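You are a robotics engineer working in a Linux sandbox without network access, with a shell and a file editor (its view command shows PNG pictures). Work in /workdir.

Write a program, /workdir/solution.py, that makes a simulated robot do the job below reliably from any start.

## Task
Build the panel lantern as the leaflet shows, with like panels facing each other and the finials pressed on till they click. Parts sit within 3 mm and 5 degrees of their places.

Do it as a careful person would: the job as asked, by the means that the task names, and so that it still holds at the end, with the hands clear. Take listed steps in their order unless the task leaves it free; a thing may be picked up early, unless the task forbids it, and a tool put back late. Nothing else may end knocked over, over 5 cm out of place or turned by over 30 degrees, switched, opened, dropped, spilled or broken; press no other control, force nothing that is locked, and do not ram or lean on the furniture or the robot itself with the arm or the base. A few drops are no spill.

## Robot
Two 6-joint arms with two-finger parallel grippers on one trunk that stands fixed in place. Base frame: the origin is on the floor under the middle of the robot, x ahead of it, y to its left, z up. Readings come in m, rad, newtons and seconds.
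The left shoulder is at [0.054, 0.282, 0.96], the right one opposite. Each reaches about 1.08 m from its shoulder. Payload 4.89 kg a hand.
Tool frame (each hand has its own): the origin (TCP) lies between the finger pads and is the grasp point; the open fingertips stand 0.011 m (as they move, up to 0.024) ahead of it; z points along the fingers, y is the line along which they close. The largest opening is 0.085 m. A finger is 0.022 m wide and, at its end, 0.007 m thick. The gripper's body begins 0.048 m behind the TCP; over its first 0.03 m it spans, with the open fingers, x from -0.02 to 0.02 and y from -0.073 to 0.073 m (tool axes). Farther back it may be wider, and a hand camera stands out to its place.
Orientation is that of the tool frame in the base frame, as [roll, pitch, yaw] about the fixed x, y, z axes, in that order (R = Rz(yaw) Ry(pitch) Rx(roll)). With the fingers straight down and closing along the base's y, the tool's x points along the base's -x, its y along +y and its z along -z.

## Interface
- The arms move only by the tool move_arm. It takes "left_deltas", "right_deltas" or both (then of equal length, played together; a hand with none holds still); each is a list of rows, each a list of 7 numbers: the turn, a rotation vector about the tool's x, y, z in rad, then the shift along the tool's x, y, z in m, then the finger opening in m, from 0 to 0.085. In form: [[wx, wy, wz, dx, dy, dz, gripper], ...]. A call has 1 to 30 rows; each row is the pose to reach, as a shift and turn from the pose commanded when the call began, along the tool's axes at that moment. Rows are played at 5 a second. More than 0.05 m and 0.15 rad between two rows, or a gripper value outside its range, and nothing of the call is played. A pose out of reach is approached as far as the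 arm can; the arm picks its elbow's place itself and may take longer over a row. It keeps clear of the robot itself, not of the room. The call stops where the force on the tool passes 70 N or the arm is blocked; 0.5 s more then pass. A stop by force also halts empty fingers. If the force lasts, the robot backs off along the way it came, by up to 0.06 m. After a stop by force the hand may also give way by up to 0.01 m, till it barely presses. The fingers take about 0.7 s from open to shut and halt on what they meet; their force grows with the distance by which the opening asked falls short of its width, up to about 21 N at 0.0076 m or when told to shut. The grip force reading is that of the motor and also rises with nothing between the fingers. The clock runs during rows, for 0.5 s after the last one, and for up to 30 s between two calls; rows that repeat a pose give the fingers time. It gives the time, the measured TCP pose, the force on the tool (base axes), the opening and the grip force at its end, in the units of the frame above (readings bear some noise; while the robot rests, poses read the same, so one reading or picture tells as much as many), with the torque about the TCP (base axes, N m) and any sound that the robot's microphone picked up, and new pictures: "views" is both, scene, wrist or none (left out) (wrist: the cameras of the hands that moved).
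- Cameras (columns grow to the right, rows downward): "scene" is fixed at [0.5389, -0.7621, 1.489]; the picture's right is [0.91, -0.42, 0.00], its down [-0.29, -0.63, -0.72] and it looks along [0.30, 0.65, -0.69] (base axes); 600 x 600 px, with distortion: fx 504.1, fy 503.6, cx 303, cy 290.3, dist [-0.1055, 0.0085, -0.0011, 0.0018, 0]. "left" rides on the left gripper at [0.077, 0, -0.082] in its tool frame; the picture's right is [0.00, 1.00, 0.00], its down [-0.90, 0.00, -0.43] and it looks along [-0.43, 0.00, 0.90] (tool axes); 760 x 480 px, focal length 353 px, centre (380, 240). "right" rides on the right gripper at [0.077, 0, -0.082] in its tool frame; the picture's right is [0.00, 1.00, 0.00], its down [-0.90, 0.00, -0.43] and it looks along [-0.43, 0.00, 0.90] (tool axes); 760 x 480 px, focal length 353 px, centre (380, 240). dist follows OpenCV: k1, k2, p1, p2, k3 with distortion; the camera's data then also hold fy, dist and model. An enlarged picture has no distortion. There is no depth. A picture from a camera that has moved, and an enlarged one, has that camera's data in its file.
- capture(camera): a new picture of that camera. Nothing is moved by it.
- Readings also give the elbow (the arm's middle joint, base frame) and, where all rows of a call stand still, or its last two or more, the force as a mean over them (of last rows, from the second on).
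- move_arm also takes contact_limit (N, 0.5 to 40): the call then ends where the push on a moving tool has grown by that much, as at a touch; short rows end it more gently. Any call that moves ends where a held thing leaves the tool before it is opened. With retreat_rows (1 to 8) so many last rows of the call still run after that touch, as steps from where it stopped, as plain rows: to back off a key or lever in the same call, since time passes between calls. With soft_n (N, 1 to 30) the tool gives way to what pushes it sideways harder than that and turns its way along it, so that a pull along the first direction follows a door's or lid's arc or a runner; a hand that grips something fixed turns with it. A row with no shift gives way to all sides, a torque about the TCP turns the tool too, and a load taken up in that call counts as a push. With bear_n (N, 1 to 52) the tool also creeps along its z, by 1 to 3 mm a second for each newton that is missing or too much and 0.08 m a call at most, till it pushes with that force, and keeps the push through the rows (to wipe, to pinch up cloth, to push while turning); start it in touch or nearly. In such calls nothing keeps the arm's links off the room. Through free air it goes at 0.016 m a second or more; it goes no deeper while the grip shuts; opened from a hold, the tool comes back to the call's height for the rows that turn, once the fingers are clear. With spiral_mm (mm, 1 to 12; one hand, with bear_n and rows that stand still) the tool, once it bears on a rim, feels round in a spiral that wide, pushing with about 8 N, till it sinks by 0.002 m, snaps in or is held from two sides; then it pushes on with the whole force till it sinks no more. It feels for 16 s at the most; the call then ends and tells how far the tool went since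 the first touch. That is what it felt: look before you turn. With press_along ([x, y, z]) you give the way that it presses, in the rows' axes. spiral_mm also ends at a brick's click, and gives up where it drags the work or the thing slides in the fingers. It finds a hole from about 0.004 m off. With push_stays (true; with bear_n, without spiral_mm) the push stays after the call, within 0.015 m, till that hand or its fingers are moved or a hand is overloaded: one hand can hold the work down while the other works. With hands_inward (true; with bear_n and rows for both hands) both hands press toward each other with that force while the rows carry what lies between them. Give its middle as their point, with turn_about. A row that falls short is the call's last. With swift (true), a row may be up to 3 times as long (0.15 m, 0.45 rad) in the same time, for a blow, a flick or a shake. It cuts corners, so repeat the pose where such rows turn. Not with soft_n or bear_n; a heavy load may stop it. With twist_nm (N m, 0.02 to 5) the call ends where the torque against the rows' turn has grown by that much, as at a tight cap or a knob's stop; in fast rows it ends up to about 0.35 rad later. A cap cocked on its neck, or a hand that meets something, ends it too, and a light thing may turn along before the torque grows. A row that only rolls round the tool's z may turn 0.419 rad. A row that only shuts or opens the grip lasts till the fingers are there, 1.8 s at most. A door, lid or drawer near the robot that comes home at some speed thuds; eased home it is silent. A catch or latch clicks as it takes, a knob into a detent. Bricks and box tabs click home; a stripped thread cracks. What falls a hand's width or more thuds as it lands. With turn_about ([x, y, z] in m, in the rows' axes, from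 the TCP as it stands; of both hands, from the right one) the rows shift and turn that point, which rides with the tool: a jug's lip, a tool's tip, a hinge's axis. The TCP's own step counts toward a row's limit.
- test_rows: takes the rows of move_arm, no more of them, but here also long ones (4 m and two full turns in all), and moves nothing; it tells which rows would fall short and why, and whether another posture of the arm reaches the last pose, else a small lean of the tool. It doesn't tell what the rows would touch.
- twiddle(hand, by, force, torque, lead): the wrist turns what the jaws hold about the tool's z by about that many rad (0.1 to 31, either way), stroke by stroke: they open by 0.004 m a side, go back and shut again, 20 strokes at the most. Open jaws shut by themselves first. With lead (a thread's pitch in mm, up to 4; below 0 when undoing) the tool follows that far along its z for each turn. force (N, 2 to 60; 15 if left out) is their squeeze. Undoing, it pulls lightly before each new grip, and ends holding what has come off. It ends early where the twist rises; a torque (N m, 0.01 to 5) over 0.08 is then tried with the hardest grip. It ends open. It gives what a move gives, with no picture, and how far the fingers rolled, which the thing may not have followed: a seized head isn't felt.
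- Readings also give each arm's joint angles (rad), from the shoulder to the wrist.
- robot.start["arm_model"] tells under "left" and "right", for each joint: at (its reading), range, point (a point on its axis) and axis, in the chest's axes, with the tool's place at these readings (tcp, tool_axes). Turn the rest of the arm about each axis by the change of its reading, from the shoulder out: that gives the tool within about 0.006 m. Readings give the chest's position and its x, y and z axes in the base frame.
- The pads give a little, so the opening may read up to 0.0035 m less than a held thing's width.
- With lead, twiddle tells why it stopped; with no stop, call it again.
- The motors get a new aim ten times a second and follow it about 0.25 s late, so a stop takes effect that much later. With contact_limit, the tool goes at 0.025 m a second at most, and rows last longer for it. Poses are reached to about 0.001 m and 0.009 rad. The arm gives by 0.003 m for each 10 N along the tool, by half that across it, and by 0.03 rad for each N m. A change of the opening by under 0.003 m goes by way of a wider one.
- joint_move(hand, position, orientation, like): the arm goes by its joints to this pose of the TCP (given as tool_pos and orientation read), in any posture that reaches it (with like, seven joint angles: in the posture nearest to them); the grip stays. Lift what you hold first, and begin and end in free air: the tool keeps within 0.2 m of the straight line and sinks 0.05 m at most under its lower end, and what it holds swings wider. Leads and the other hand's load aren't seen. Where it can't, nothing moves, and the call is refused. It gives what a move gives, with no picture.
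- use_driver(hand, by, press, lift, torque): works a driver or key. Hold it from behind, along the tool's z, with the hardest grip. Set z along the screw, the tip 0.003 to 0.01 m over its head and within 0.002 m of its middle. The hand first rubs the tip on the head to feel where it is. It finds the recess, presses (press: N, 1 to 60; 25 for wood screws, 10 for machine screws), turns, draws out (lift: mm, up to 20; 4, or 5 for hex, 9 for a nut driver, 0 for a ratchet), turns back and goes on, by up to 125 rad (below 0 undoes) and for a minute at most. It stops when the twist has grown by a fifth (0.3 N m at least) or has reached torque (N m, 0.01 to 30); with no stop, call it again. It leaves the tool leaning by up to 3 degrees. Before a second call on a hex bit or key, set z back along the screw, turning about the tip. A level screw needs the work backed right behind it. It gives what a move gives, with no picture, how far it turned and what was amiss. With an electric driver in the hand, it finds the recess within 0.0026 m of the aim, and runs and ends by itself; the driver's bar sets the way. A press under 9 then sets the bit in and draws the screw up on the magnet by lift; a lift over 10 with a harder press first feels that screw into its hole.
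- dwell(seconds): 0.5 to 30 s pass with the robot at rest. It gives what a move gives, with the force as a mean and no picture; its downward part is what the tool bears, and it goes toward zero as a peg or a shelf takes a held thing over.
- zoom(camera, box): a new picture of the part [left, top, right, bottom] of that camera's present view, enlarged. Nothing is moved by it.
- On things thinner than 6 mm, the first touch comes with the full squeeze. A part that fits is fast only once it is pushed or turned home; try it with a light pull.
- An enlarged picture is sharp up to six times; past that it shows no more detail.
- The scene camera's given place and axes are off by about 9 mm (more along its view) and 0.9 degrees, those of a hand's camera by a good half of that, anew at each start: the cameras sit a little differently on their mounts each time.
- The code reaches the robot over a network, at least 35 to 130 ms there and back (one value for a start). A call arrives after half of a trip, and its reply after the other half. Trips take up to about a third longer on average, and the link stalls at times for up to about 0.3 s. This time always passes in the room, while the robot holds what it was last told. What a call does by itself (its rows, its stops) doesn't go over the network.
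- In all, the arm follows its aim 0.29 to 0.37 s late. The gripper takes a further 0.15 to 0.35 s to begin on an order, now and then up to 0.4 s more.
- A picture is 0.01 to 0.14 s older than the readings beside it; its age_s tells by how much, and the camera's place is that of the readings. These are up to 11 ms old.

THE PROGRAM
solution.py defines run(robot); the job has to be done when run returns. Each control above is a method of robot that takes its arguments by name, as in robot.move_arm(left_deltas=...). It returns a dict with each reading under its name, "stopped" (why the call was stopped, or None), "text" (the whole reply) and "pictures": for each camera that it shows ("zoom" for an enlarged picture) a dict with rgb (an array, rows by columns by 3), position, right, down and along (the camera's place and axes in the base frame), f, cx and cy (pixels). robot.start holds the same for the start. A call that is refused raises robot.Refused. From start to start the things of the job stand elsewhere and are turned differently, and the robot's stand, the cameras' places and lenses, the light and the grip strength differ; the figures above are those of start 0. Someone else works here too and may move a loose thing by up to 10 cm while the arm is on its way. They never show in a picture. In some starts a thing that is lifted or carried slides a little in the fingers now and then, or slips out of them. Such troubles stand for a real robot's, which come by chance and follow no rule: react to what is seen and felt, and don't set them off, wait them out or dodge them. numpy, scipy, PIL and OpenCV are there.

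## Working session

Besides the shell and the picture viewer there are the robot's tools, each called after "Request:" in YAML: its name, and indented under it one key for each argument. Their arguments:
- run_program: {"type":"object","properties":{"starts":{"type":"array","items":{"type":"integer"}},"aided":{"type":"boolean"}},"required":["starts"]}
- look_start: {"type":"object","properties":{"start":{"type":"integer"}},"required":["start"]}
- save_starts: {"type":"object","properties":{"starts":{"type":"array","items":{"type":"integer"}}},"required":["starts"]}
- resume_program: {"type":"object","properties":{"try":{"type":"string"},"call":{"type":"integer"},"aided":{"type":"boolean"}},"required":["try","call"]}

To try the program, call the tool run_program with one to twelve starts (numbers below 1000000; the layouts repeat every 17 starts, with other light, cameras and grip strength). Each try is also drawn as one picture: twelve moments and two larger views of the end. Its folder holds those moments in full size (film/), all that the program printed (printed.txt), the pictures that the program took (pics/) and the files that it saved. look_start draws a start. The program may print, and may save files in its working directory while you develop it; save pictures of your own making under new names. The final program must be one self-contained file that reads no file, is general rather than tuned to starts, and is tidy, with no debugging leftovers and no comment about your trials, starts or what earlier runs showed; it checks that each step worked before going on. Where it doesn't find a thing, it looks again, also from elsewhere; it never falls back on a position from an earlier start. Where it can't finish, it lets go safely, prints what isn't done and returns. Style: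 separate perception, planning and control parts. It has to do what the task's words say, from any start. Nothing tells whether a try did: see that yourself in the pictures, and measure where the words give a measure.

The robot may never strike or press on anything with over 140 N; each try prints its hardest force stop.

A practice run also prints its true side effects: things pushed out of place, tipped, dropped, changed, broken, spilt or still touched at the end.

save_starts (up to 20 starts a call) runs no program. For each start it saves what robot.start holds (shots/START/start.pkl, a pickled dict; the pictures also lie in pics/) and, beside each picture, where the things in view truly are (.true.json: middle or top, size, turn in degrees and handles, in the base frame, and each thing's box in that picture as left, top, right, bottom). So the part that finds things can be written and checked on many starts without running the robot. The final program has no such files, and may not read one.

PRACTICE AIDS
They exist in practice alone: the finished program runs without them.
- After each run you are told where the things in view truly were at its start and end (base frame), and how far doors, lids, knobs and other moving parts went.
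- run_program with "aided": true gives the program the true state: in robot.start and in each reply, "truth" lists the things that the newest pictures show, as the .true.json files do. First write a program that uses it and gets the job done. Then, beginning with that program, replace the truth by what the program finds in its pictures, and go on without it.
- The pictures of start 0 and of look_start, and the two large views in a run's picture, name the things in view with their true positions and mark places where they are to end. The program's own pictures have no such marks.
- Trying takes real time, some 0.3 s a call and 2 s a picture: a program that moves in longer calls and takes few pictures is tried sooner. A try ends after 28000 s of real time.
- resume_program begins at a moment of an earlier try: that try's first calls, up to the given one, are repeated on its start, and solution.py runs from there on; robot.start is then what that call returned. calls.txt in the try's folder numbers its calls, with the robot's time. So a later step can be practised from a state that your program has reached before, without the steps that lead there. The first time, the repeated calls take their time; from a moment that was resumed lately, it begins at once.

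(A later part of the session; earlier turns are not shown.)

```bash
cd /workdir/work; cat src/d2_survey.py src/d3_fallen.py; cat t_hunt.py
```

```text
# ======================================================================================
# Perception: finding the board, calibrating the cameras, finding loose parts
# ======================================================================================

def find_board(views, level=0.76, cell=0.004):
    """The board's rough frame, from matching its plan to a map of light wood; None if it isn't seen."""
    xs, ys = np.arange(0.3, 1.4, cell), np.arange(-0.9, 0.9, cell)
    points = np.stack([*np.meshgrid(xs, ys, indexing='ij'), np.full((len(xs), len(ys)), level)], -1)
    wood = np.zeros(points.shape[:2], np.float32)
    for view in views:
        pixels, _, inside = view.project(points)
        colours = view.colours(pixels)
        wood += (inside & (colours.max(-1) > 60)) * (2 * likeness(colours, PALE) - 1)
    grid = np.stack(np.meshgrid(*(cell * np.arange(-n, n + 1) for n in (75, 125)), 0, indexing='ij'), -1)[:, :, 0]
    best, site = 0.35, None
    for heading in range(-30, 31, 2):
        x, y, _ = np.moveaxis(apply(turn(UP, -heading), grid), -1, 0)
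        beyond = np.maximum(abs(x - np.mean(BOARD_X)) - np.ptp(BOARD_X) / 2, abs(y) - BOARD_Y[1])
        crown = np.maximum(abs(x - CROWN_REST[0, 3]), abs(y - CROWN_REST[1, 3]))
        plan = (beyond < 0) * 2.0 - (beyond < 0.04)
        plan[(np.maximum(abs(x), abs(y)) < 0.075) | ((crown < 0.075) & (crown > 0.042))] = -2
        plan[(y > 0.12) & (y < 0.35) & (beyond < 0)] = 0
        match = cv2.matchTemplate(np.clip(wood, -1, 1), plan.astype(np.float32), cv2.TM_CCORR) / abs(plan).sum()
        i, j = np.unravel_index(match.argmax(), match.shape)
        if match[i, j] > best:
            best, site = match[i, j], shift(xs[i + 75], ys[j + 125], level + 0.018) @ turn(UP, heading)
    return site


def calibrate(views, site, obstacles):
    """Corrects the cameras' mounts and the arms' offsets so that all views agree on the base and the
    crown. Returns the poses of these two, or None if too few views bear them out."""
    cameras = list(dict.fromkeys(view.camera for view in views))
    sigma = np.r_[0.02, 0.02, 0.01, 0.001, 0.001, 0.05, 0.003, 0.003, 0.0003, 0.03,
                  np.tile(np.repeat([0.006, 0.012, 0.001, 0.001], 3), len(cameras))]

    def unpack(scaled):
        """Sets the cameras' corrections and gives the poses."""
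        v = scaled * sigma
        for camera, (error, offset) in zip(cameras, v[10:].reshape(-1, 2, 6)):
            camera.error, camera.offset = displacement(error), site @ displacement(offset) @ np.linalg.inv(site)
        base = site @ displacement(v[:6])
        return {BASE: base, CROWN: base @ CROWN_REST @ displacement(np.r_[v[6:9], 0, 0, v[9]])}

    def misfits(scaled):
        poses = unpack(scaled)
        wanted = np.array([poses[shape] for _, shape, _, _ in sightings])
        misses = difference(np.array([view.pose @ seen for view, _, seen, _ in sightings]), wanted)
        return np.r_[scaled, np.einsum('nij,nj->ni', [root for *_, root in sightings], misses).ravel()]

    state = np.zeros(len(sigma))
    for metres, degrees in ((0.007, 1.0), (0.0015, 0.4)):
        sightings, poses = [], unpack(state)
        for view, shape in itertools.product(views, (BASE, CROWN)):
            found = fit(shape, poses[shape], [view], carried(obstacles, poses[BASE]), metres, degrees)
            if found.score > 0.45 and found.count > 60:
                root = np.linalg.cholesky(found.information + 1e-3 * np.eye(6)).T
                sightings.append((view, shape, np.linalg.solve(view.pose, found.pose), root))
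        if min(len({view for view, *_ in sightings if view.camera is camera}) for camera in cameras) < 2:
            return None
        state = least_squares(misfits, state, loss='soft_l1', max_nfev=30).x
    return unpack(state)


def find_leaflet(views, scene):
    """The leaflet, as the place behind the board where its sheet covers most white."""
    sheet = np.array([(0.59 * up, 0.21 * across, 0.81 * up) for up in (0.012, 0.05, 0.12) for across in (-0.93, 0, 0.93)])
    round_it = np.vstack([sheet[:3] - 0.025 * EX, sheet[3::3] - 0.03 * EY, sheet[5::3] + 0.03 * EY])
    rng = np.random.default_rng(0)
    best, spread = np.array([0.2, 0, 0]), np.array([0.08, 0.25, 0.25])
    for _ in range(4):
        trials = np.vstack([best, best + spread * rng.normal(size=(1500, 3))])
        poses = scene.site @ displacement(np.insert(trials, [2, 2, 2], [TABLE_LEVEL, 0, 0], axis=1))
        points = np.vstack([sheet, round_it]) @ poses[:, :3, :3].swapaxes(1, 2) + poses[:, None, :3, 3]
        white = share_of(WHITE, points, views, scene.things())
        votes = white[:, :len(sheet)].mean(1) - white[:, len(sheet):].mean(1)
        best, spread = trials[votes.argmax()], 0.4 * spread
    if votes.max() < 0.2:
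        return None
    return Part(LEAFLET, fit(LEAFLET, poses[votes.argmax()], views, scene.things(), (0.01, 0.01, 0.001), (0.1, 0.1, 3)).pose)


def share_of(hue, points, views, known):
    """For a 2-d array of points, the share of the views that show this material there."""
    votes, seen = np.zeros((2, *points.shape[:2]))
    for view in views:
        pixels, free = view.uncovered(points, known)
        votes += free * likeness(view.colours(pixels), hue)
        seen += free
    return votes / (seen + 0.4)


def spots(shape, views, scene, cell=0.005):
    """Places on the table where there may be such a part, the likeliest first."""
    height, size = BULK[shape]
    floor = scene.floor(*np.meshgrid(np.arange(*TABLE_X, cell), np.arange(*TABLE_Y, cell)))
    share = share_of(shape.hue, floor + height * UP, views, scene.things())
    inner, outer = (ndimage.gaussian_filter(share, width * size / cell, mode='constant') for width in (0.3, 0.9))
    blob = inner - 0.7 * outer
    peaks = (blob == ndimage.maximum_filter(blob, round(size / cell))) & (blob > 0.12)
    return floor[peaks][np.argsort(-blob[peaks])]


def rack_colours(views, scene):
    """The shapes of the panels in the rack: the two that look bluest are the blue ones."""
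    face = np.array([(x, 0, z) for x in (-0.035, 0, 0.035) for z in (0.05, 0.08, 0.11)])
    rests = scene.site @ np.array(PANEL_RESTS)
    blueness = []
    for k, rest in enumerate(rests):
        others = join(scene.things(), *carried(BLUE_PANEL.boxes, np.delete(rests, k, 0)))
        points = apply(rest, face)[None]
        blueness.append(np.sum(share_of(BLUE, points, views, others) - share_of(RED, points, views, others)))
    return [BLUE_PANEL if rank >= 2 else RED_PANEL for rank in np.argsort(np.argsort(blueness))]


def resting(shape, tilts, headings=(0,), radius=None):
    """Ways in which a part comes to rest: a pose on the floor, and how many degrees it may be off."""
    rests = [(turn(UP, heading) @ shift(z=0.0002 * tilt), (tilt, tilt, 15)) for tilt in tilts for heading in headings]
    if radius:
        rests += [(turn(UP, heading) @ shift(z=radius) @ turn(EY, 90) @ shift(z=-shape.height / 2), (4, 4, 15))
                  for heading in range(0, 180 if shape is CHIMNEY else 360, 45)]
    return rests


# The height and the width of each loose part's bulk.
BULK = {DIFFUSER: (0.009, 0.08), CHIMNEY: (0.035, 0.045), CANDLE: (0.02, 0.035), FINIAL: (0.012, 0.016)}
RESTS = {DIFFUSER: resting(DIFFUSER, [8], (0, 30, 60)), CHIMNEY: resting(CHIMNEY, (1, 10), radius=0.025),
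         CANDLE: resting(CANDLE, (1, 14), radius=0.019), FINIAL: resting(FINIAL, [1], radius=0.01)}
SURE = 0.5  # the least score of a fit that is believed


def identify(shape, spot, views, known):
    """The best fit of a part that rests near this point of the floor."""
    spread = 0.003 + 0.1 * BULK[shape][1]
    near = sorted((view for view in views if view.project(spot, 10)[2]),
                  key=lambda view: np.linalg.norm(view.eye - spot) / view.focal)[:4]
    best = Fit(None)
    for rest, degrees in RESTS[shape]:
        guess = Part(shape, moved(rest, spot))
        found = fit(shape, guess.pose, near, known, (spread, spread, 0.004), degrees, frame(guess.middle))
        if found.score > best.score + 0.02:
            best = found
        if best.score > 0.78:
            break
    return best


def find_parts(shape, count, places, views, scene):
    """Adds up to so many parts of this shape to the scene, from these places. Returns the new parts."""
    found = []
    for spot in places:
        found.append(identify(shape, spot, views, scene.things()))
        if sum(result.score > 0.65 for result in found) == count:
            break
    parts = []
    for result in sorted(found, key=lambda result: -result.score):
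        if result.score > SURE and len(parts) < count:
            part = Part(shape, result.pose)
            if all(np.linalg.norm(part.middle - other.middle) > 0.018 for other in scene.parts):
                parts.append(part)
                scene.parts.append(part)
    return parts


# By how much a part that others are set on may have shifted (m) and turned since it was last seen.
PLAY = {BASE: ((0.001, 0.001, 0.0006), (0.1, 0.1, 0.5)), POST: (0.0006, (0.8, 0.8, 3)), CROWN: (0.001, 0.5),
        SLOT: (0.001, (0.1, 0.1, 0.3))}


def refit(part, views, scene, metres, degrees, pivot=None, least=SURE, shifts=(0,)):
    """Updates a part's pose from the views, if the fit is believed, and returns the fit. A close fit
    is kept unless a looser one, which starts from one of the shifts, is clearly better."""
    known, pivot = scene.things(part), frame(part.middle) if pivot is None else pivot
    best = fit(part.shape, part.pose, views, known, metres, degrees, pivot)
    bar = best.score + 0.05
    for by in shifts:
        found = fit(part.shape, moved(part.pose, by), views, known, np.multiply(metres, 2.5),
                    np.multiply(degrees, 2.5), moved(pivot, by))
        if found.score > bar and found.count > 0.5 * best.count:
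            best, bar = found, found.score
    if best.score > least:
        part.pose = best.pose
    return best


def refit_supports(parts, views, scene):
    for part in parts:
        refit(part, views, scene, *PLAY[part.shape], part.pose, least=0.35)


# ======================================================================================
# Perception: finding a part that has fallen and may lie any way
# ======================================================================================

# Turns about a part's middle after which it may look much the same.
LOOKALIKES = {POST: (turn(UP, 45), turn(EX, 180), turn(EX, 180) @ turn(UP, 45)), CROWN: (turn(EX, 180),),
              BLUE_PANEL: (turn(EY, 90),), RED_PANEL: (turn(EY, 90),),
              **{shape: (turn(EX, 90), turn(EY, 90), turn(EX, 180)) for shape in BULK}}


def skin(shape, count, rng):
    """Points spread over a shape's surface, counted from its middle, and the normals there."""
    half = shape.boxes[:, 4]
    areas = (half.prod(1, keepdims=True) / half).ravel()
    which, axis = np.divmod(rng.choice(len(areas), count, p=areas / areas.sum()), 3)
    boxes, local, each = shape.boxes[which], rng.uniform(-1, 1, (count, 3)), np.arange(count)
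    local[each, axis] = np.sign(local[each, axis])
    points = boxes[:, 3] + np.einsum('ni,nij->nj', local * boxes[:, 4], boxes[:, :3])
    return points - shape.height / 2 * UP, local[each, axis, None] * boxes[each, axis]


def evidence(shape, view, scene):
    """Maps of the pixels that speak for such a part being there, and of those that speak against it."""
    alike = [part.boxes for part in scene.parts if part.shape.hue == shape.hue]
    match = likeness(cv2.GaussianBlur(view.rgb, (0, 0), 1) * view.camera.gain, shape.hue)
    news = match * (1 - view.covered(join(*alike, carried(HOLDERS, scene.site)[:0 if shape is not POST else None])))
    return news.astype(np.float32), ((1 - match) * (1 - view.covered(scene.things()))).astype(np.float32)


def hunt(shape, near, spread, views, scene):
    """The part within about `spread` of a point that covers most of its material in the views, and the
    share of its surface that these bear out. Trial poses are bred against ever sharper pictures."""
    rng = np.random.default_rng(0)
    maps = [evidence(shape, view, scene) for view in views]
    size = np.ptp(corners(shape.boxes), axis=0).max()
    poses = frame(near + spread * rng.normal(size=(6000, 3)) * [1, 1, 0.5], Rotation.random(6000, rng).as_matrix())
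    for progress in np.linspace(0, 1, 16):
        step = 0.25 * 0.05 ** progress
        points, normals = skin(shape, round(40 + 260 * progress), rng)
        points = points @ poses[:, :3, :3].swapaxes(1, 2) + poses[:, None, :3, 3]
        normals = normals @ poses[:, :3, :3].swapaxes(1, 2)
        votes = -np.mean(points[..., 2] < scene.site[2, 3] + TABLE_LEVEL - 0.002, axis=1)
        for view, (pro, contra) in zip(views, maps):
            blur = 0.4 * step * size * view.focal / np.linalg.norm(view.eye - near)
            field = cv2.stackBlur(pro - (0.1 + 0.7 * progress) * contra, (2 * round(1.2 * blur) + 1,) * 2)
            values = cv2.remap(field, view.project(points)[0].astype(np.float32), None, cv2.INTER_NEAREST)
            facing = np.maximum(np.sum(normals * unit(view.eye - poses[:, None, :3, 3]), axis=2), 0)
            votes += 4 * np.mean(values * facing, axis=1) / len(views)
        best = poses[np.argsort(-votes)[:80]]
        steps = step * rng.normal(size=(1200, 6)) * np.repeat([0.5 * size, 2.5], 3) * rng.uniform(0.3, 1, (1200, 1))
        poses = np.concatenate([best, best[rng.integers(len(best), size=len(steps))] @ displacement(steps)])
    return Part(shape, best[0] @ shift(z=-shape.height / 2)), votes.max()


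def settle(part, views, scene):
    """The best fit of a part whose pose is known roughly, and which may be turned in a way that looks alike."""
    middle = part.pose @ shift(z=part.shape.height / 2)
    guesses = [middle @ turned @ shift(z=-part.shape.height / 2) for turned in (np.eye(4), *LOOKALIKES[part.shape])]
    fits = [fit(part.shape, guess, views, scene.things(part), 0.003, 5, middle) for guess in guesses]
    return max(fits, key=lambda found: found.score)


from t_r0 import *
import time
def test(r,shape,ids,near,spread=0.08,drop=None):
    sc=scene(r); V=[r.view(i) for i in ids]
    if drop: sc.parts=[p for p in sc.parts if not drop(p)]
    sc.parts+=[Part(SLOT,r.site@X) for X in PANEL_RESTS]
    t0=time.time(); p,v=hunt(shape,apply(r.site,near),spread,V,sc); t1=time.time(); f=settle(p,V,sc); q=Part(shape,f.pose)
    T=[t for i in ids for t in r.D['truth'][i] if shape.name.split()[-1] in t['name']]; t=min(T,key=lambda t:np.linalg.norm(t['centre']-q.middle))
    print(r.name,shape.name,'vote %.2f'%v,(t['centre']-p.middle)*1000,'tilt %.0f'%angle_between(p.pose[:3,2],UP),'fit %.2f'%f.score,(t['centre']-q.middle)*1000,'tilt %.0f'%angle_between(q.pose[:3,2],UP),'true',t['tilt'],'%.1fs %.1fs'%(t1-t0,time.time()-t1))
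    ims=[]
    for w in V:
        im=viz.image(w); viz.drawboxes(im,w,p.boxes,col=(255,0,255)); viz.support(im,w,shape,f.pose,sc.things()); ims.append(cv2.resize(im,None,fx=.6,fy=.6,interpolation=cv2.INTER_AREA))
    return ims
if __name__=='__main__':
    ims=test(Rec('021_start31'),CROWN,(73,74),(-0.05,-0.15,0.02))
    r=Rec('021_start28')
    ims+=test(r,BLUE_PANEL,(53,54),(0.05,0,0.02))
    ims+=test(r,POST,(48,50,57),(0.05,-0.05,0.05),drop=lambda p:p.shape is POST and p.middle[0]>0.95 and p.middle[1]<0)
    cv2.imwrite('m.png',mont(ims,4))
```

```bash
cd /workdir/work; cat src/e1_grasps.py src/e2_paths.py
```

```text
# ======================================================================================
# Planning: where the parts belong, and how to take them there
# ======================================================================================

BUILD_ORDER = [(CANDLE, 0), (CHIMNEY, 0), *((POST, k) for k in range(4)), (BLUE_PANEL, 0), (BLUE_PANEL, 1),
               (RED_PANEL, 2), (RED_PANEL, 3), (CROWN, 0), (DIFFUSER, 0), *((FINIAL, k) for k in range(4))]
SLOTS = ((0, 1), (2, 3), (0, 2), (1, 3))  # the pairs of posts between which the panels go
PANELS = (BLUE_PANEL, RED_PANEL)
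CROWN_LEVEL = SHOULDER - TENON


def drawn_seat(shape, number):
    """A part's place in the frame of the base."""
    posts = np.multiply(QUADRANTS, PITCH)
    if shape in PANELS:
        a, b = posts[list(SLOTS[number])]
        return shift(*(a + b) / 2) @ turn(UP, 90 * (a[0] == b[0]))
    return {POST: shift(*posts[number], -TENON), CROWN: shift(z=CROWN_LEVEL),
            DIFFUSER: shift(z=CROWN_LEVEL + CROWN_HEIGHT - PLUG_HEIGHT),
            FINIAL: shift(*posts[number], CROWN_LEVEL + CROWN_HEIGHT)}.get(shape, np.eye(4))


def spanning(frame_near, drawn, measured):
    """The frame, shifted and turned on the level, that lays the drawn points best on the measured ones."""
    a, b = (points[:, :2] - points[:, :2].mean(0) for points in (drawn, apply(np.linalg.inv(frame_near), measured)))
    turned = frame_near @ turn(UP, np.degrees(np.arctan2(np.sum(a[:, 0] * b[:, 1] - a[:, 1] * b[:, 0]), np.sum(a * b))))
    return moved(turned, (measured - apply(turned, drawn)).mean(0) * [1, 1, 0])


class Spot:
    """A plain place where a part may be set down."""

    supports, posts, aside = (), (), 0

    def __init__(self, shape, home, depth=0.008):
        self.shape, self.home, self.depth, self.hover = shape, home, depth, depth + SLIDE + 0.01

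    @property
    def mouth(self):
        """The part's pose when it begins to go in."""
        return moved(self.home, self.depth * UP)

    @property
    def points(self):
        """The region where the part meets its place, to be looked at."""
        own = corners(self.shape.boxes)
        low, high = own.min(0) - 0.008, own.max(0) + 0.008
        return apply(self.mouth, corners(block((low[0], high[0]), (low[1], high[1]), (0.001, 0.025))))

    def track(self, drop=0.0, lean=0.0):
        """The part's poses on its way in: to be measured, hovering, entering, engaged and to be let go.
        At the end of the arm's reach a panel leans toward the robot, and its posts give way with it."""
        home, mouth = self.home, self.mouth
        axis = EX * np.sign(home[0, 1])
        hovering = moved(mouth @ turn(axis, 2.6 * lean), (self.hover - self.depth) * UP)
        leaning = home @ turn(axis, lean) @ np.linalg.inv(home)
        return np.array([moved(hovering, self.aside), hovering, mouth @ turn(axis, 1.5 * lean),
                         leaning @ moved(mouth, -min(0.03, 0.7 * self.depth) * UP), leaning @ moved(home, drop * UP)])

    def holds(self, part):
        """Whether the part sits here. It cannot be too low, so that is put down to the pictures."""
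        offset = part.middle - Part(self.shape, self.home).middle
        offset[2] = max(offset[2] - 0.0007, 0)
        tilt = angle_between(part.pose[:3, 2], self.home[:3, 2])
        return np.linalg.norm(offset) < 0.0027 and (tilt < 4.2 or (self.shape is CHIMNEY and tilt > 175.8))


class Seat(Spot):
    """A part's place on the lantern, as given by the parts that are there already."""

    def __init__(self, scene, shape, number):
        self.scene, self.shape, self.number = scene, shape, number
        self.depth, self.hover = HANDLING[shape].depth, HANDLING[shape].hover
        posts = {CROWN: range(4), FINIAL: [number]}.get(shape, SLOTS[number] if shape in PANELS else [])
        self.posts = [scene.built[POST, k] for k in posts]
        self.supports = [scene.built[CROWN, 0] if shape in (DIFFUSER, FINIAL) else scene.base, *self.posts]
        self.drawn_posts = np.array([drawn_seat(POST, k)[:3, 3] for k in posts])
        if shape in PANELS:
            self.aside = 0.022 * unit(scene.base.pose[:3, 3] - self.home[:3, 3])

    @property
    def tops(self):
        return np.array([apply(post.pose, POST_HEIGHT * UP) for post in self.posts])

    @property
    def home(self):
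        """The part's pose when it is in."""
        frame_below = self.supports[0].pose @ np.linalg.inv(drawn_seat(self.supports[0].shape, 0))
        home = frame_below @ drawn_seat(self.shape, self.number)
        return moved(home, (self.tops[0] - home[:3, 3]) * [1, 1, 0]) if self.shape is FINIAL else home

    @property
    def mouth(self):
        """Posts have some play, so it is their pins or the tops of their grooves that count."""
        if len(self.posts) < 2:
            return super().mouth
        meeting = self.tops
        if self.shape in PANELS:
            grooves = [post.pose @ POST.turns @ (0.007, 0, SHOULDER, 1) for post in self.posts]
            meeting = np.array([min(ends[:, :3], key=lambda end: np.linalg.norm(end - meeting.mean(0))) for ends in grooves])
        below = spanning(self.scene.base.pose, self.drawn_posts, meeting)
        return moved(below @ drawn_seat(self.shape, self.number), self.depth * UP)


@dataclass
class Handling:
    width: float  # of the part between the pads
    depth: float  # by which it sinks into its place
    hover: float  # height over its place at which it is measured
    grips: np.ndarray  # tool poses in the part's frame
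    costs: np.ndarray
    styles: tuple  # how far above its place it may be let go and how it may lean, the gentlest first

    @property
    def opening(self):
        return min(self.width + 0.018, WIDE_OPEN)


def handling(shape, width, depth, hover, tilts, floors, overshoots=(0.009,), spots=(np.eye(4),), styles=((0, 0),)):
    """All grips that lean by one of the tilts, with the pads' lowest corner at one of the floors and
    their tips so far past one of the spots. What comes earlier in each list is preferred."""
    found, breadth = [], np.ptp(corners(shape.boxes)[:, 0])
    for tilt, roll, *options in itertools.product(tilts, (0, 180), *map(enumerate, (floors, overshoots, spots))):
        ranks, (floor, overshoot, spot) = zip(*options)
        height = floor + overshoot * np.cos(np.radians(tilt)) + FINGER_WIDTH / 2 * np.sin(np.radians(tilt))
        grip = spot @ shift(z=height) @ turn(EY, -tilt) @ FINGERS_DOWN @ turn(UP, roll)
        cost = np.dot(ranks, (0.3, 0.4, 0)) + 1.3 * abs(spot[0, 3]) / breadth + ((tilt - 30) / 55) ** 2
        found.append((grip @ shift(z=overshoot - fingertips(width)), cost))
    grips, costs = map(np.array, zip(*found))
    free = clearance(carried(hand_boxes(width + 0.004), grips), shape.boxes) > 0.002
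    return Handling(width, depth, hover, grips[free], costs[free], styles)


HANDLING = {
    CANDLE: handling(CANDLE, 0.038, RING_HEIGHT, 0.033, range(0, 91, 15), [0.0095]),
    CHIMNEY: handling(CHIMNEY, 0.0508, RING_HEIGHT, 0.067, range(0, 91, 15), [0.035]),
    POST: handling(POST, 0.018, TENON, 0.045, (25, 40, 55, 70, 80, 90), (0.1, 0.075), (0.009, 0.004)),
    CROWN: handling(CROWN, 0.033, POST_HEIGHT - SHOULDER, 0.046, range(0, 61, 15), [-0.004], [0],
                    [shift(y=-0.0586), shift(y=0.0586)]),
    DIFFUSER: handling(DIFFUSER, 0.018, PLUG_HEIGHT, 0.033, range(0, 61, 15), [0.012],
                       spots=[turn(UP, heading) for heading in range(0, 90, 15)]),
    FINIAL: handling(FINIAL, 0.02, 0.012, 0.034, (22, *range(0, 136, 15)), [0.003], (0.009, 0.006, 0.003),
                     [shift(), shift(0.005)]),
    **{panel: handling(panel, PANEL_THICKNESS, CROWN_LEVEL, 0.149, (0, 15, 30, 45, 55, 65, 71, 76),
                       PANEL_HEIGHT - np.array([0.048, 0.036, 0.026, 0.018, 0.011]),
                       spots=[shift(x) for x in (0, -0.015, -0.028, -0.04)],
                       styles=((0, 0), (0.012, 0), (0.024, 0), (0.024, 1.5), (0.04, 2), (0.055, 2.5), (0.07, 2.7)))
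       for panel in PANELS}}
LEAST_REACH = 0.004


def withdrawn(poses, share=1.0):
    """The tool poses drawn back and up in the plane of the pads, from where the hand comes to a part."""
    closing = poses[..., :3, 1]
    return moved(poses, 0.06 * share * unit(unit(UP - closing * closing[..., 2:]) - poses[..., :3, 2]))


def reach_cost(slack):
    return np.where(slack > LEAST_REACH, 2 * ramp(slack, 0.06, 0) ** 2, np.inf)


def station_costs(side, shape, shut, obstacles):
    """The cost of each track of tool poses, at whose last pose a part is taken or left."""
    how = HANDLING[shape]
    opened = np.stack([withdrawn(shut[:, -1], share) for share in (0, 0.4, 1)], 1)
    costs = reach_cost(joints_for(side, np.concatenate([shut, opened], 1))[1].min(1))
    for stations, opening in ((opened, how.opening), (shut, how.width)):
        for fingers, least, ample in ((True, 0.0008, 0.005), (False, 0.003, 0.014)):
            live = np.isfinite(costs)
            stack = stations[live].reshape(-1, 4, 4)
            bulk = carried(finger_boxes(opening), stack) if fingers else arm_boxes(side, stack, hand_boxes(opening))
            gaps = clearance(bulk, obstacles, ample).reshape(-1, stations.shape[1]).min(1)
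            costs[live] += np.where(gaps > least, (0.3 if fingers else 0.7) * ramp(gaps, ample, least), np.inf)
    return costs


def best_turns(side, shape, track, turns, grips, obstacles):
    """For each grip, which of a part's equivalent turns suits the arm best on this track, and its cost."""
    tools = track @ turns[:, None] @ grips[:, None, None]
    costs = station_costs(side, shape, tools.reshape(-1, *track.shape), obstacles).reshape(tools.shape[:2])
    costs += 0.05 * abs(joints_for(side, tools[:, :, -1])[0] - joints_for(side, HOMES[side])[0]).sum(-1)
    return turns[costs.argmin(1)], costs.min(1)


def free_height(part, obstacles):
    """How far a part has to go straight up to be free."""
    heights = np.array([0.015, 0.02, 0.03, 0.045, 0.06, 0.09, 0.12, 0.135, 0.15, 0.16])
    lifted = carried(part.shape.boxes, moved(np.tile(part.pose, (len(heights), 1, 1)), np.outer(heights, UP)))
    return min(heights[clearance(lifted, obstacles) > 0.006], default=heights[-1])


@dataclass
class Transfer:
    cost: float
    side: str
    part: Part
    grip: np.ndarray  # the tool's pose in the part's frame, after the part's turn at either end
    pick_turn: np.ndarray
    lift: float
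    place: Spot = None
    place_turn: np.ndarray = None
    style: tuple = (0, 0)

    @property
    def pick(self):
        return self.part.pose @ self.pick_turn @ self.grip

    @property
    def lifted(self):
        return moved(self.pick, self.lift * UP)

    @property
    def track(self):
        return self.place.track(*self.style) @ self.place_turn

    def resembles(self, other):
        return self.side == other.side and distance_between(self.grip, other.grip) < 0.03


def plan_picks(part, obstacles):
    """The ways in which the arms can take the part."""
    how, height = HANDLING[part.shape], free_height(part, obstacles) + SLIDE
    track, picks = np.array([moved(part.pose, share * height * UP) for share in (1, 0.25, 0)]), []
    for side in SIDES:
        turns, costs = best_turns(side, part.shape, track, part.shape.turns, how.grips, obstacles)
        picks += [Transfer(cost, side, part, grip, pick_turn, height)
                  for cost, grip, pick_turn in zip(costs + how.costs, how.grips, turns) if np.isfinite(cost)]
    return picks


def plan_transfers(picks, place, obstacles):
    """The picks by which a part can also be taken to this place, the best first."""
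    shape, transfers = place.shape, []
    upright = shape.turns[shape.turns[:, 2, 2] > 0]
    for style in HANDLING[shape].styles:
        toll = np.dot(style, (80, 0.5))
        for side in SIDES:
            bound = min((transfer.cost for transfer in transfers), default=np.inf)
            chosen = [pick for pick in picks if pick.side == side and pick.cost + toll < bound + 1]
            if chosen:
                grips = np.array([pick.grip for pick in chosen])
                turns, costs = best_turns(side, shape, place.track(*style), upright, grips, obstacles)
                transfers += [replace(pick, cost=pick.cost + cost + toll, place=place, place_turn=place_turn, style=style)
                              for pick, place_turn, cost in zip(chosen, turns, costs) if np.isfinite(cost)]
    return sorted(transfers, key=lambda transfer: transfer.cost)


def finished_lantern(scene):
    return join(*(carried(shape.boxes, scene.base.pose @ drawn_seat(shape, k)) for shape, k in BUILD_ORDER))


def free_spots(scene, part):
    """Places for the part on the board in front of the base: the most open ones upright, then as it lies."""
    floor = scene.floor(*np.reshape(np.meshgrid((-0.165, -0.135), np.arange(-0.33, 0.09, 0.03)), (2, -1)))
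    floor = floor[np.linalg.norm(floor - part.middle, axis=1) > 0.05]
    for axes in (scene.site[:3, :3], part.pose[:3, :3]):
        there = Part(part.shape, frame(axes=axes))
        poses = moved(np.tile(there.pose, (len(floor), 1, 1)), floor - (*there.middle[:2], corners(there.boxes)[:, 2].min()))
        room = clearance(carried(part.shape.boxes, poses), scene.things(part), 0.04)
        yield from (Spot(part.shape, poses[k]) for k in np.argsort(0.1 * abs(floor[:, 1]) - room)[:3] if room[k] > 0.012)


# ======================================================================================
# Planning: ways through the air, and places to look from
# ======================================================================================

HOMES = {side: shift(0.46, 0.45 * sign, 1.12) @ FINGERS_DOWN for side, sign in SIDES.items()}
TRAVEL_MARGIN = 0.018
EXITS = ((0.04, 0), (0.08, 0.015), (0.13, 0.01), (0.13, 0.05), (0.2, 0.08), (0.06, 0.08), (0.16, 0.2))
DETOURS = ((0.15, 0.05), (0.25, 0.1), (0.3, 0.25))


def distance_between(a, b):
    """A length for the way between poses, in which turns count as they do for the hand's body."""
    cosine = (np.sum(a[..., :3, :3] * b[..., :3, :3], axis=(-1, -2)) - 1) / 2
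    return np.linalg.norm((a - b)[..., :3, 3], axis=-1) + 0.15 * np.arccos(np.clip(cosine, -1, 1))


def swing(side, start, goal, shares):
    """The tool poses at these shares of an even move of the joints."""
    first, last = joints_for(side, np.array([start, goal]))[0]
    return posture(side, first + np.outer(shares, last - first))[0]


def swing_rows(side, start, goal):
    """The poses of a move of the joints that starts and ends gently and keeps the limits of a row."""
    for count in itertools.count(2):
        speeds = np.minimum(3, np.minimum(np.arange(count) + 1, count - np.arange(count)))
        poses = swing(side, start, goal, np.r_[0, np.cumsum(speeds) / speeds.sum()])
        steps = np.linalg.norm(difference(poses[:-1], poses[1:]).reshape(-1, 2, 3), axis=2)
        if (steps.max(0) < (0.046, 0.14)).all():
            return [*poses[1:-1], goal]


def raised(side, pose, steps):
    """Those poses in reach that lie above this one and toward the shoulder, by pairs of lengths."""
    back = unit((SHOULDER_POINT * [1, SIDES[side], 1] - pose[:3, 3]) * [1, 1, 0])
    vias = [moved(pose, up * UP + far * back) for up, far in steps]
    return [via for via in vias if joints_for(side, via)[1] > LEAST_REACH]


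def plan_route(side, start, goal, hand, load, obstacles):
    """The poses through which the arm swings to the goal, or None."""
    ends = np.array([start, goal])
    end_gaps = clearance(arm_boxes(side, ends, hand, load), obstacles)

    def passable(a, b):
        poses = swing(side, a, b, np.linspace(0, 1, 2 + int(distance_between(a, b) / 0.015)))
        allowed = np.minimum(end_gaps, 0.8 * end_gaps) - 0.0015 + 0.1 * distance_between(ends, poses[:, None])
        gaps = clearance(arm_boxes(side, poses, hand, load), obstacles, TRAVEL_MARGIN)
        return (gaps >= np.minimum(allowed.min(1), TRAVEL_MARGIN)).all()

    def exits(pose):
        vias = raised(side, pose, EXITS) + raised(side, pose @ shift(z=-0.1), [(0, 0)])
        return [pose] + [via for via in vias if passable(pose, via)]

    def stops(*poses):
        return [pose for pose in poses if pose is not start and pose is not goal] + [goal]

    if joints_for(side, goal)[1] < LEAST_REACH / 2:
        return None
    if passable(start, goal):
        return [goal]
    outs, intos = exits(start), exits(goal)
    pairs = sorted(itertools.product(outs, intos), key=lambda pair: distance_between(
        np.array([start, *pair]), np.array([*pair, goal])).sum())
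    for out, into in pairs:
        if passable(out, into):
            return stops(out, into)
    for middle in swing(side, start, goal, [0.5, 0.3, 0.7]):
        for via in raised(side, middle, DETOURS):
            out = next((pose for pose in outs if passable(pose, via)), None)
            into = None if out is None else next((pose for pose in intos if passable(via, pose)), None)
            if into is not None:
                return stops(out, via, into)
    return None


def has_route(transfer, obstacles):
    shape = transfer.part.shape
    hand, load = whole_hand(HANDLING[shape].width), carried(shape.boxes, np.linalg.inv(transfer.grip))
    return bool(plan_route(transfer.side, transfer.lifted, transfer.track[0] @ transfer.grip, hand, load, obstacles))


SIGHT = CAMERA_MOUNT[:3, :3] @ unit(np.array([0, -0.13, 1]))  # a line of sight that the fingers leave free
LOOK_TURNS = np.array([turn(UP, heading) @ turn(EY, -tilt) @ FINGERS_DOWN @ turn(UP, roll)
                       for heading in range(-120, 121, 20) for tilt in (-15, 5, 22, 40, 55, 70)
                       for roll in (0, -50, 50, -95, 95, -140, 140)])


def plan_views(side, now, points, distance, earlier, obstacles, blockers, steepness):
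    """Tool poses from which the camera sees the points, the best first. They are about that far off,
    at least that steep, and across the earlier lines of sight."""
    hand = whole_hand(WIDE_OPEN)
    ranges = np.repeat([distance, 1.35 * distance], len(LOOK_TURNS))
    turns = np.tile(LOOK_TURNS, (2, 1, 1))
    sights = turns[:, :3, :3] @ SIGHT
    eyes = points.mean(0) - ranges[:, None] * sights
    poses = moved(turns, eyes - turns[:, :3, :3] @ CAMERA_MOUNT[:3, 3])
    joints, slack = joints_for(side, poses)
    costs = reach_cost(slack - 0.01) / 2 + ranges / distance + 0.1 * abs(joints - joints_for(side, now)[0]).sum(1)
    costs[-sights[:, 2] < steepness] = np.inf
    for sight in earlier:
        costs += 2.5 * (sights @ sight) ** 4
    best = np.argsort(costs)[:min(250, np.isfinite(costs).sum())]
    best = best[clearance(arm_boxes(side, poses[best], hand), obstacles, 0.022) > 0.02]
    for k in best:
        local = apply(np.linalg.inv(poses[k] @ CAMERA_MOUNT), points)
        outside = (abs(local[:, :2]) > local[:, 2:] * (1.0, 0.64)).any(1)
        costs[k] += 4 * np.mean(outside | hidden(eyes[k], points, join(blockers, carried(hand, poses[k]))))
    return poses[best[np.argsort(costs[best])]]


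class Search:
    """Chooses where to try a part next, from where it has been tried in vain."""

    def __init__(self, spread=0.001, play=0.0006):
        self.play = play
        self.places = np.random.default_rng(0).standard_t(4, (400, 3)) * [spread, spread, 0]
        self.weights = np.ones(len(self.places))
        self.offset = np.zeros(3)

    def rule_out(self, offset):
        self.weights *= 1 - 0.9 * np.exp(-np.sum((self.places - offset)[:, :2] ** 2, 1) / self.play ** 2 / 2)
        nearness = np.exp(-np.sum((self.places - self.places[:, None]) ** 2, 2) / self.play ** 2 / 2)
        self.offset = self.places[np.argmax(nearness @ self.weights)]
```

```bash
cd /workdir/work; cat src/f1_arm.py src/f2_hands.py
```

```text
# ======================================================================================
# Control: one arm
# ======================================================================================

class Mishap(Exception):
    """Something did not go as planned."""


class Arm:
    """An arm with its gripper and camera. Poses are given in the frame that both arms share."""

    def __init__(self, robot, side):
        self.robot, self.side, self.camera = robot, side, Camera()
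        self.opening = WIDE_OPEN
        self.load = self.grip = None  # the part in the fingers, and the tool's pose in the part's frame
        self.grasped_at = None  # the tool's pose when it took the load
        self.clicked = False  # whether a catch was heard to take, and not to give way since
        self.note(robot.start)
        self.commanded = self.reading  # rows count from this pose, which no reading tells exactly
        self.plain_picture = robot.start['pictures'][side]

    def call(self, control, **arguments):
        try:
            return control(**arguments)
        except self.robot.Refused as refusal:
            raise Mishap(f'the robot refused: {refusal}') from refusal

    def note(self, reply):
        position, angles, force, self.width = (
            reply[f'{self.side}_{name}'] for name in ('tool_pos', 'orientation', 'wrist_force', 'gripper_width'))
        self.reading = frame(position, Rotation.from_euler('xyz', angles).as_matrix())
        self.force = np.linalg.norm(force)
        for sound in re.findall(r'snap|click|pop', ' '.join(re.findall(r'heard.*', reply['text']))):
            self.clicked = sound != 'pop'

    @property
    def pose(self):
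        return self.camera.offset @ self.reading

    @property
    def aim(self):
        return self.camera.offset @ self.commanded

    @property
    def eye(self):
        return (self.pose @ CAMERA_MOUNT)[:3, 3]

    @property
    def hand(self):
        return whole_hand(np.clip(self.width, 0, WIDE_OPEN))

    @property
    def load_boxes(self):
        return carried(self.load.shape.boxes, np.linalg.inv(self.grip)) if self.load else join()

    def bulk(self, *poses):
        """The arm's boxes where it is, and at these poses."""
        return join(*arm_boxes(self.side, np.array([self.pose, *poses]), self.hand))

    def play(self, poses, **options):
        """Runs through the poses, a row each. Returns whether the robot went all the way."""
        path = np.linalg.solve(self.camera.offset, np.array([self.aim, *poses, poses[-1]]))
        length, stopped = distance_between(path[:-1], path[1:]).sum(), None
        while len(path) > 1 and not stopped:
            steps = difference(path[0], path[1:31])
            count = 1 + np.cumprod(np.linalg.norm(np.diff(steps[:, 3:], axis=0), axis=1) < 0.148).sum()
            rows = np.c_[steps[:, 3:], steps[:, :3], np.full(len(steps), self.opening)][:count]
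            reply = self.call(self.robot.move_arm, **{f'{self.side}_deltas': rows.tolist()}, views='none', **options)
            self.note(reply)
            self.commanded, stopped = path[count], reply['stopped']
            if stopped:
                way = np.array([pose for a, b in zip(path, path[1:count + 1]) for pose in (a, *between(a, b, 0.0002))])
                self.commanded = way[np.argmin(distance_between(way, self.reading))]
            path = path[count:]
        self.follow_reading(length, 'measured one' in (stopped or ''))
        self.follow_load()
        return not stopped

    def follow_reading(self, length, anew):
        """After a free move the reading scatters about the commanded pose, and so tells a little of it."""
        miss = np.clip(difference(self.commanded, self.reading), -0.003, 0.003)
        if anew or (self.force < 2 and distance_between(self.commanded, self.reading) > 0.011):
            self.commanded = self.reading
        elif self.force < 2 and length > 0.002:
            self.commanded = self.commanded @ displacement(miss * np.repeat([0.4, 0.25 * (length > 0.1)], 3))

    def follow_load(self):
        part = self.load
        if part:
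            part.pose = self.pose @ np.linalg.inv(self.grip)
            if self.width < 0.5 * HANDLING[part.shape].width:
                self.load = None
                raise Mishap(f'the {part.shape.name} slipped out of the fingers')

    def move(self, goal, step=0.02, **options):
        return self.play(between(self.aim, goal, step), **options)

    def swing_through(self, route):
        """Returns whether the arm got there. One that is held up goes back the way it came."""
        stops = [self.aim, *route]
        poses = [self.aim, *(pose for a, b in zip(stops, stops[1:]) for pose in (*swing_rows(self.side, a, b), b))]
        if self.play(poses[1:-1]) and distance_between(self.pose, route[-1]) < 0.02:
            return True
        way_back = poses[max(np.argmin(distance_between(np.array(poses), self.pose)) - 1, 0)::-1]
        self.play(between(self.aim, way_back[0], 0.02) + way_back[1:])
        return False

    def set_fingers(self, opening):
        if opening != self.opening:
            self.opening = opening
            self.play([self.aim])

    def grasp(self, part, grip, planned):
        """Shuts the fingers. They centre the part; in their own plane the hand's miss stays in the grip."""
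        self.set_fingers(0.0)
        width = HANDLING[part.shape].width
        if not max(width - 0.005, 0.5 * width) < self.width < width + 0.005:
            raise Mishap(f'the fingers closed to {1000 * self.width:.0f} mm on the {part.shape.name}')
        self.load, self.grasped_at, self.clicked = part, self.pose, False
        self.grip = grip @ displacement(difference(planned, self.pose) * [1, 0, 1, 0, 1, 0])

    def let_go(self, opening):
        """Opens the fingers and draws the hand back."""
        self.load = None
        self.set_fingers(opening)
        self.move(withdrawn(self.aim), 0.008)

    def lower(self, force, *legs):
        """Takes the load along the legs, each a pose and the length of the steps to it, until it meets
        so much force. Returns its height over the last pose."""
        poses = [self.aim]
        for pose, step in legs:
            poses += between(poses[-1], pose @ self.grip, step)
        self.play(poses[1:], contact_limit=force)
        return (self.load.pose - legs[-1][0])[2, 3]

    def rise(self, track):
        """Raises the load along its track, to the first pose of that."""
        above = [pose for pose in track[:0:-1] if pose[2, 3] > self.load.pose[2, 3] + 0.002]
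        stops = [self.aim, *(pose @ self.grip for pose in (*above, track[0]))]
        self.play([pose for a, b in zip(stops, stops[1:]) for pose in between(a, b, 0.006)])

    def look(self, points, robot_boxes):
        """A view that is enlarged round the points; all that the camera sees if there are none."""
        plain = self.plain_picture
        size = np.array(plain['rgb'].shape[1::-1])
        low, share = np.zeros(2), 1.0
        if points is not None:
            local = apply(np.linalg.inv(self.pose @ CAMERA_MOUNT @ self.camera.error), points)
            pixels = (plain['cx'], plain['cy']) + plain['f'] * local[:, :2] / np.maximum(local[:, 2:], 0.01)
            pixels = np.clip(pixels, 0, size)
            share = np.clip(((np.ptp(pixels, axis=0) + 50) / size).max(), 0.2, 1)
            low = np.clip((pixels.min(0) + pixels.max(0) - share * size) / 2, 0, (1 - share) * size)
        reply = self.call(self.robot.zoom, camera=self.side, box=[round(v) for v in (*low, *(low + share * size))])
        return View(reply['pictures']['zoom'], self.camera, robot_boxes)


# ======================================================================================
# Control: both arms in the scene
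# ======================================================================================

ARM_MARGIN = 0.015  # extra room that is kept between the arms
ENTRY_FORCE, SEATING_FORCE, CLICK_FORCES = 2, 5, (3, 6, 12)  # newtons
MEASURES, PLUNGES = 5, 7  # how often a load is measured at its place, and tried after each time


class Hands:
    """Moving about, looking, taking and setting down."""

    def __init__(self, robot, scene):
        self.scene = scene
        self.arms = {side: Arm(robot, side) for side in SIDES}

    def other(self, arm):
        return next(other for other in self.arms.values() if other is not arm)

    def nearer(self, point):
        return self.arms['left' if point[1] > 0 else 'right']

    def look(self, arm, points=None):
        return arm.look(points, join(arm.bulk(), self.other(arm).bulk()))

    def both_views(self, points):
        return [self.look(arm, points) for arm in self.arms.values()]

    def route(self, arm, goal, beyond=()):
        """A way to the goal, if there is one and the other arm leaves it and the poses beyond it free."""
        other = grown(self.other(arm).bulk(), ARM_MARGIN)
        if clearance(arm_boxes(arm.side, np.array([goal, *beyond]), arm.hand, arm.load_boxes), other).min() < 0.005:
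            return None
        obstacles = join(self.scene.obstacles(arm.load), other)
        return plan_route(arm.side, arm.aim, goal, arm.hand, arm.load_boxes, obstacles)

    def park(self, arm):
        """Takes an arm out of the way. Returns whether it has moved there."""
        route = distance_between(arm.pose, HOMES[arm.side]) > 0.02 and self.route(arm, HOMES[arm.side])
        return bool(route) and arm.swing_through(route)

    def travel(self, arm, goal, beyond=(), opening=None):
        """Takes the arm to the goal; the other one makes room if need be. Returns whether it got there."""
        if opening is not None and opening < arm.opening:
            arm.set_fingers(opening)
        route = self.route(arm, goal, beyond)
        if not route and not self.other(arm).load and self.park(self.other(arm)):
            route = self.route(arm, goal, beyond)
        if not (route and arm.swing_through(route)):
            return False
        arm.set_fingers(arm.opening if opening is None else opening)
        return True

    def face(self, arm, points, distance, earlier=(), subject=None, ahead=(), steepness=0.35):
        """Takes the arm to a place with a good view of the points, across the earlier lines of sight and
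        clear of the poses that the other arm has ahead of it. Returns whether it found one."""
        other = self.other(arm)
        obstacles = join(self.scene.obstacles(), grown(other.bulk(*ahead), ARM_MARGIN))
        blockers = join(self.scene.things(subject), other.bulk())
        poses = plan_views(arm.side, arm.aim, points, distance, earlier, obstacles, blockers, steepness)
        return any(self.travel(arm, pose, opening=WIDE_OPEN) for pose in poses[:5])

    def views_of(self, points, distance, count, subject=None, steepness=0.6, enlarged=True):
        """Views of the points from so many sides."""
        middle, views = points.mean(0), []
        for _ in range(count):
            earlier = [unit(middle - view.eye) for view in views]
            for arm in (self.nearer(middle), self.other(self.nearer(middle))):
                if self.face(arm, points, distance, earlier, subject, steepness=steepness):
                    views.append(self.look(arm, points if enlarged else None))
                    break
        return views

    def pick(self, transfer):
        """Takes the part and lifts it free."""
        arm, part = self.arms[transfer.side], transfer.part
        beyond = [transfer.pick, transfer.lifted]
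        if not self.travel(arm, withdrawn(transfer.pick), beyond, HANDLING[part.shape].opening):
            raise Mishap(f'there is no way to the {part.shape.name}')
        found = refit(part, [self.look(arm, part.points)], self.scene, (0.0007, 0.0007, 0.0003), 0.5)
        if found.count > 25 and found.score < 0.3:
            raise Mishap(f'the {part.shape.name} is not where it was')
        goal, near = transfer.pick, withdrawn(transfer.pick, 0.6)
        arrived = arm.play([*between(arm.aim, near, 0.005), *between(near, goal, 0.004)], contact_limit=4)
        if not arrived and distance_between(arm.pose, goal) > 0.003:
            raise Mishap(f'the hand met something on its way to the {part.shape.name}')
        arm.grasp(part, transfer.grip, goal)
        if not arm.move(moved(arm.aim, transfer.lift * UP), 0.004, contact_limit=10):
            raise Mishap(f'the {part.shape.name} does not come free')

    def measure(self, arm, place):
        """Finds the load in the fingers, and what it is to be set on, in the same two pictures.
        The load may have slid between the pads, downward as the hand is now or as it was at the grasp."""
        part = arm.load
        views = self.both_views(np.vstack([part.points, place.points]))
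        refit_supports(place.supports, views, self.scene)
        now, then = (arm.pose[:3, :3] @ unit(pose[2, :3] * [-1, 0, -1]) for pose in (arm.pose, arm.grasped_at))
        ways = [now, then] if angle_between(now, then) > 20 else [now]
        slides = [length * way for way in ways for length in (0.002, 0.01, 0.018, 0.026)]
        refit(part, views, self.scene, (0.0013, 0.0005, 0.0013), (0.7, 1.5, 1), arm.pose, 0.35, slides)
        arm.grip = np.linalg.solve(part.pose, arm.pose)

    def insert(self, transfer):
        """Carries the load to its place and feels it in, until it is as deep as it has to be."""
        arm, place, part = self.arms[transfer.side], transfer.place, transfer.part
        helper, tools = self.other(arm), transfer.track @ arm.grip
        ahead = [*tools, withdrawn(tools[-1])]
        if not self.travel(arm, tools[0], ahead):
            raise Mishap(f'there is no way to the place of the {part.shape.name}')
        points = np.vstack([place.points, *[part.middle] * 4])
        sights = [UP, part.pose[:3, 0]] if part.shape in PANELS else [unit(points.mean(0) - arm.eye)]
        for _ in range(MEASURES):
            self.face(helper, points, 0.22, sights, part, ahead)
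            sights.append(unit(points.mean(0) - helper.eye))
            self.measure(arm, place)
            if joints_for(arm.side, transfer.track @ arm.grip)[1].min() < 0:
                raise Mishap(f'the {part.shape.name} has slid so that its place is out of reach')
            for pose in transfer.track[:2]:
                arm.move(pose @ arm.grip)
            if self.feel_in(arm, transfer) and self.send_home(arm, transfer):
                return
            arm.rise(transfer.track)
        raise Mishap(f'the {part.shape.name} does not go in')

    def feel_in(self, arm, transfer):
        """Lowers the load lightly, at one point after another round the mouth, until it engages.
        Gives up at once where it meets something too high up: then it is not where it was measured."""
        search = Search()
        for _ in range(PLUNGES):
            _, _, mouth, engaged, _ = moved(transfer.track, search.offset)
            arm.lower(ENTRY_FORCE, (moved(mouth, 0.003 * UP), 0.003), (moved(mouth, -0.003 * UP), 0.001))
            tried = (arm.load.pose - mouth)[:3, 3] + search.offset
            if tried[2] > 0.004:
                break
            if tried[2] < -0.002 and arm.lower(ENTRY_FORCE + 1, (engaged, 0.0015)) < 0.0015:
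                return True
            search.rule_out(tried)
            arm.rise([moved(mouth, max(0.003, tried[2] + 0.003) * UP), mouth, engaged])
        return False

    def send_home(self, arm, transfer):
        """Takes an engaged load down the rest of its way. Returns whether it got there."""
        place, part = transfer.place, arm.load
        if part.shape in PANELS and place.posts:
            span = np.linalg.norm(np.subtract(*place.tops))
            self.measure(arm, place)
            if np.linalg.norm(np.subtract(*place.tops)) > span + 0.002:
                return False  # it has missed a groove and pushes the posts apart
        *_, engaged, end = transfer.track
        end = moved(end, (part.pose - engaged)[:3, 3] * [1, 1, 0] * (part.shape not in PANELS))
        if transfer.style[0]:
            return arm.lower(SEATING_FORCE, (end, 0.004)) < 0.004
        if (part.pose - end)[2, 3] > 0.008 and arm.lower(SEATING_FORCE, (moved(end, 0.004 * UP), 0.004)) > 0.004:
            return False
        if part.shape is FINIAL and place.posts:
            for force in CLICK_FORCES:
                if not arm.clicked:
                    arm.lower(force, (moved(end, -0.001 * (1 + force) * UP), 0.001))
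            return arm.clicked
        arm.lower(ENTRY_FORCE + 1, (moved(end, -0.004 * UP), 0.001))
        return (part.pose - end)[2, 3] < max(0.004, 0.07 * place.depth)

    def put_back(self, transfer, origin):
        """Takes the load back to where it came from; failing that, lowers it until it rests on something."""
        arm = self.arms[transfer.side]
        place = Spot(transfer.part.shape, origin, max(transfer.lift - SLIDE - 0.01, 0.008))
        try:
            self.insert(replace(transfer, place=place, place_turn=np.eye(4), style=(0, 0)))
        except Mishap:
            if arm.load:
                arm.lower(ENTRY_FORCE, (moved(arm.load.pose, -0.25 * UP), 0.004))
```

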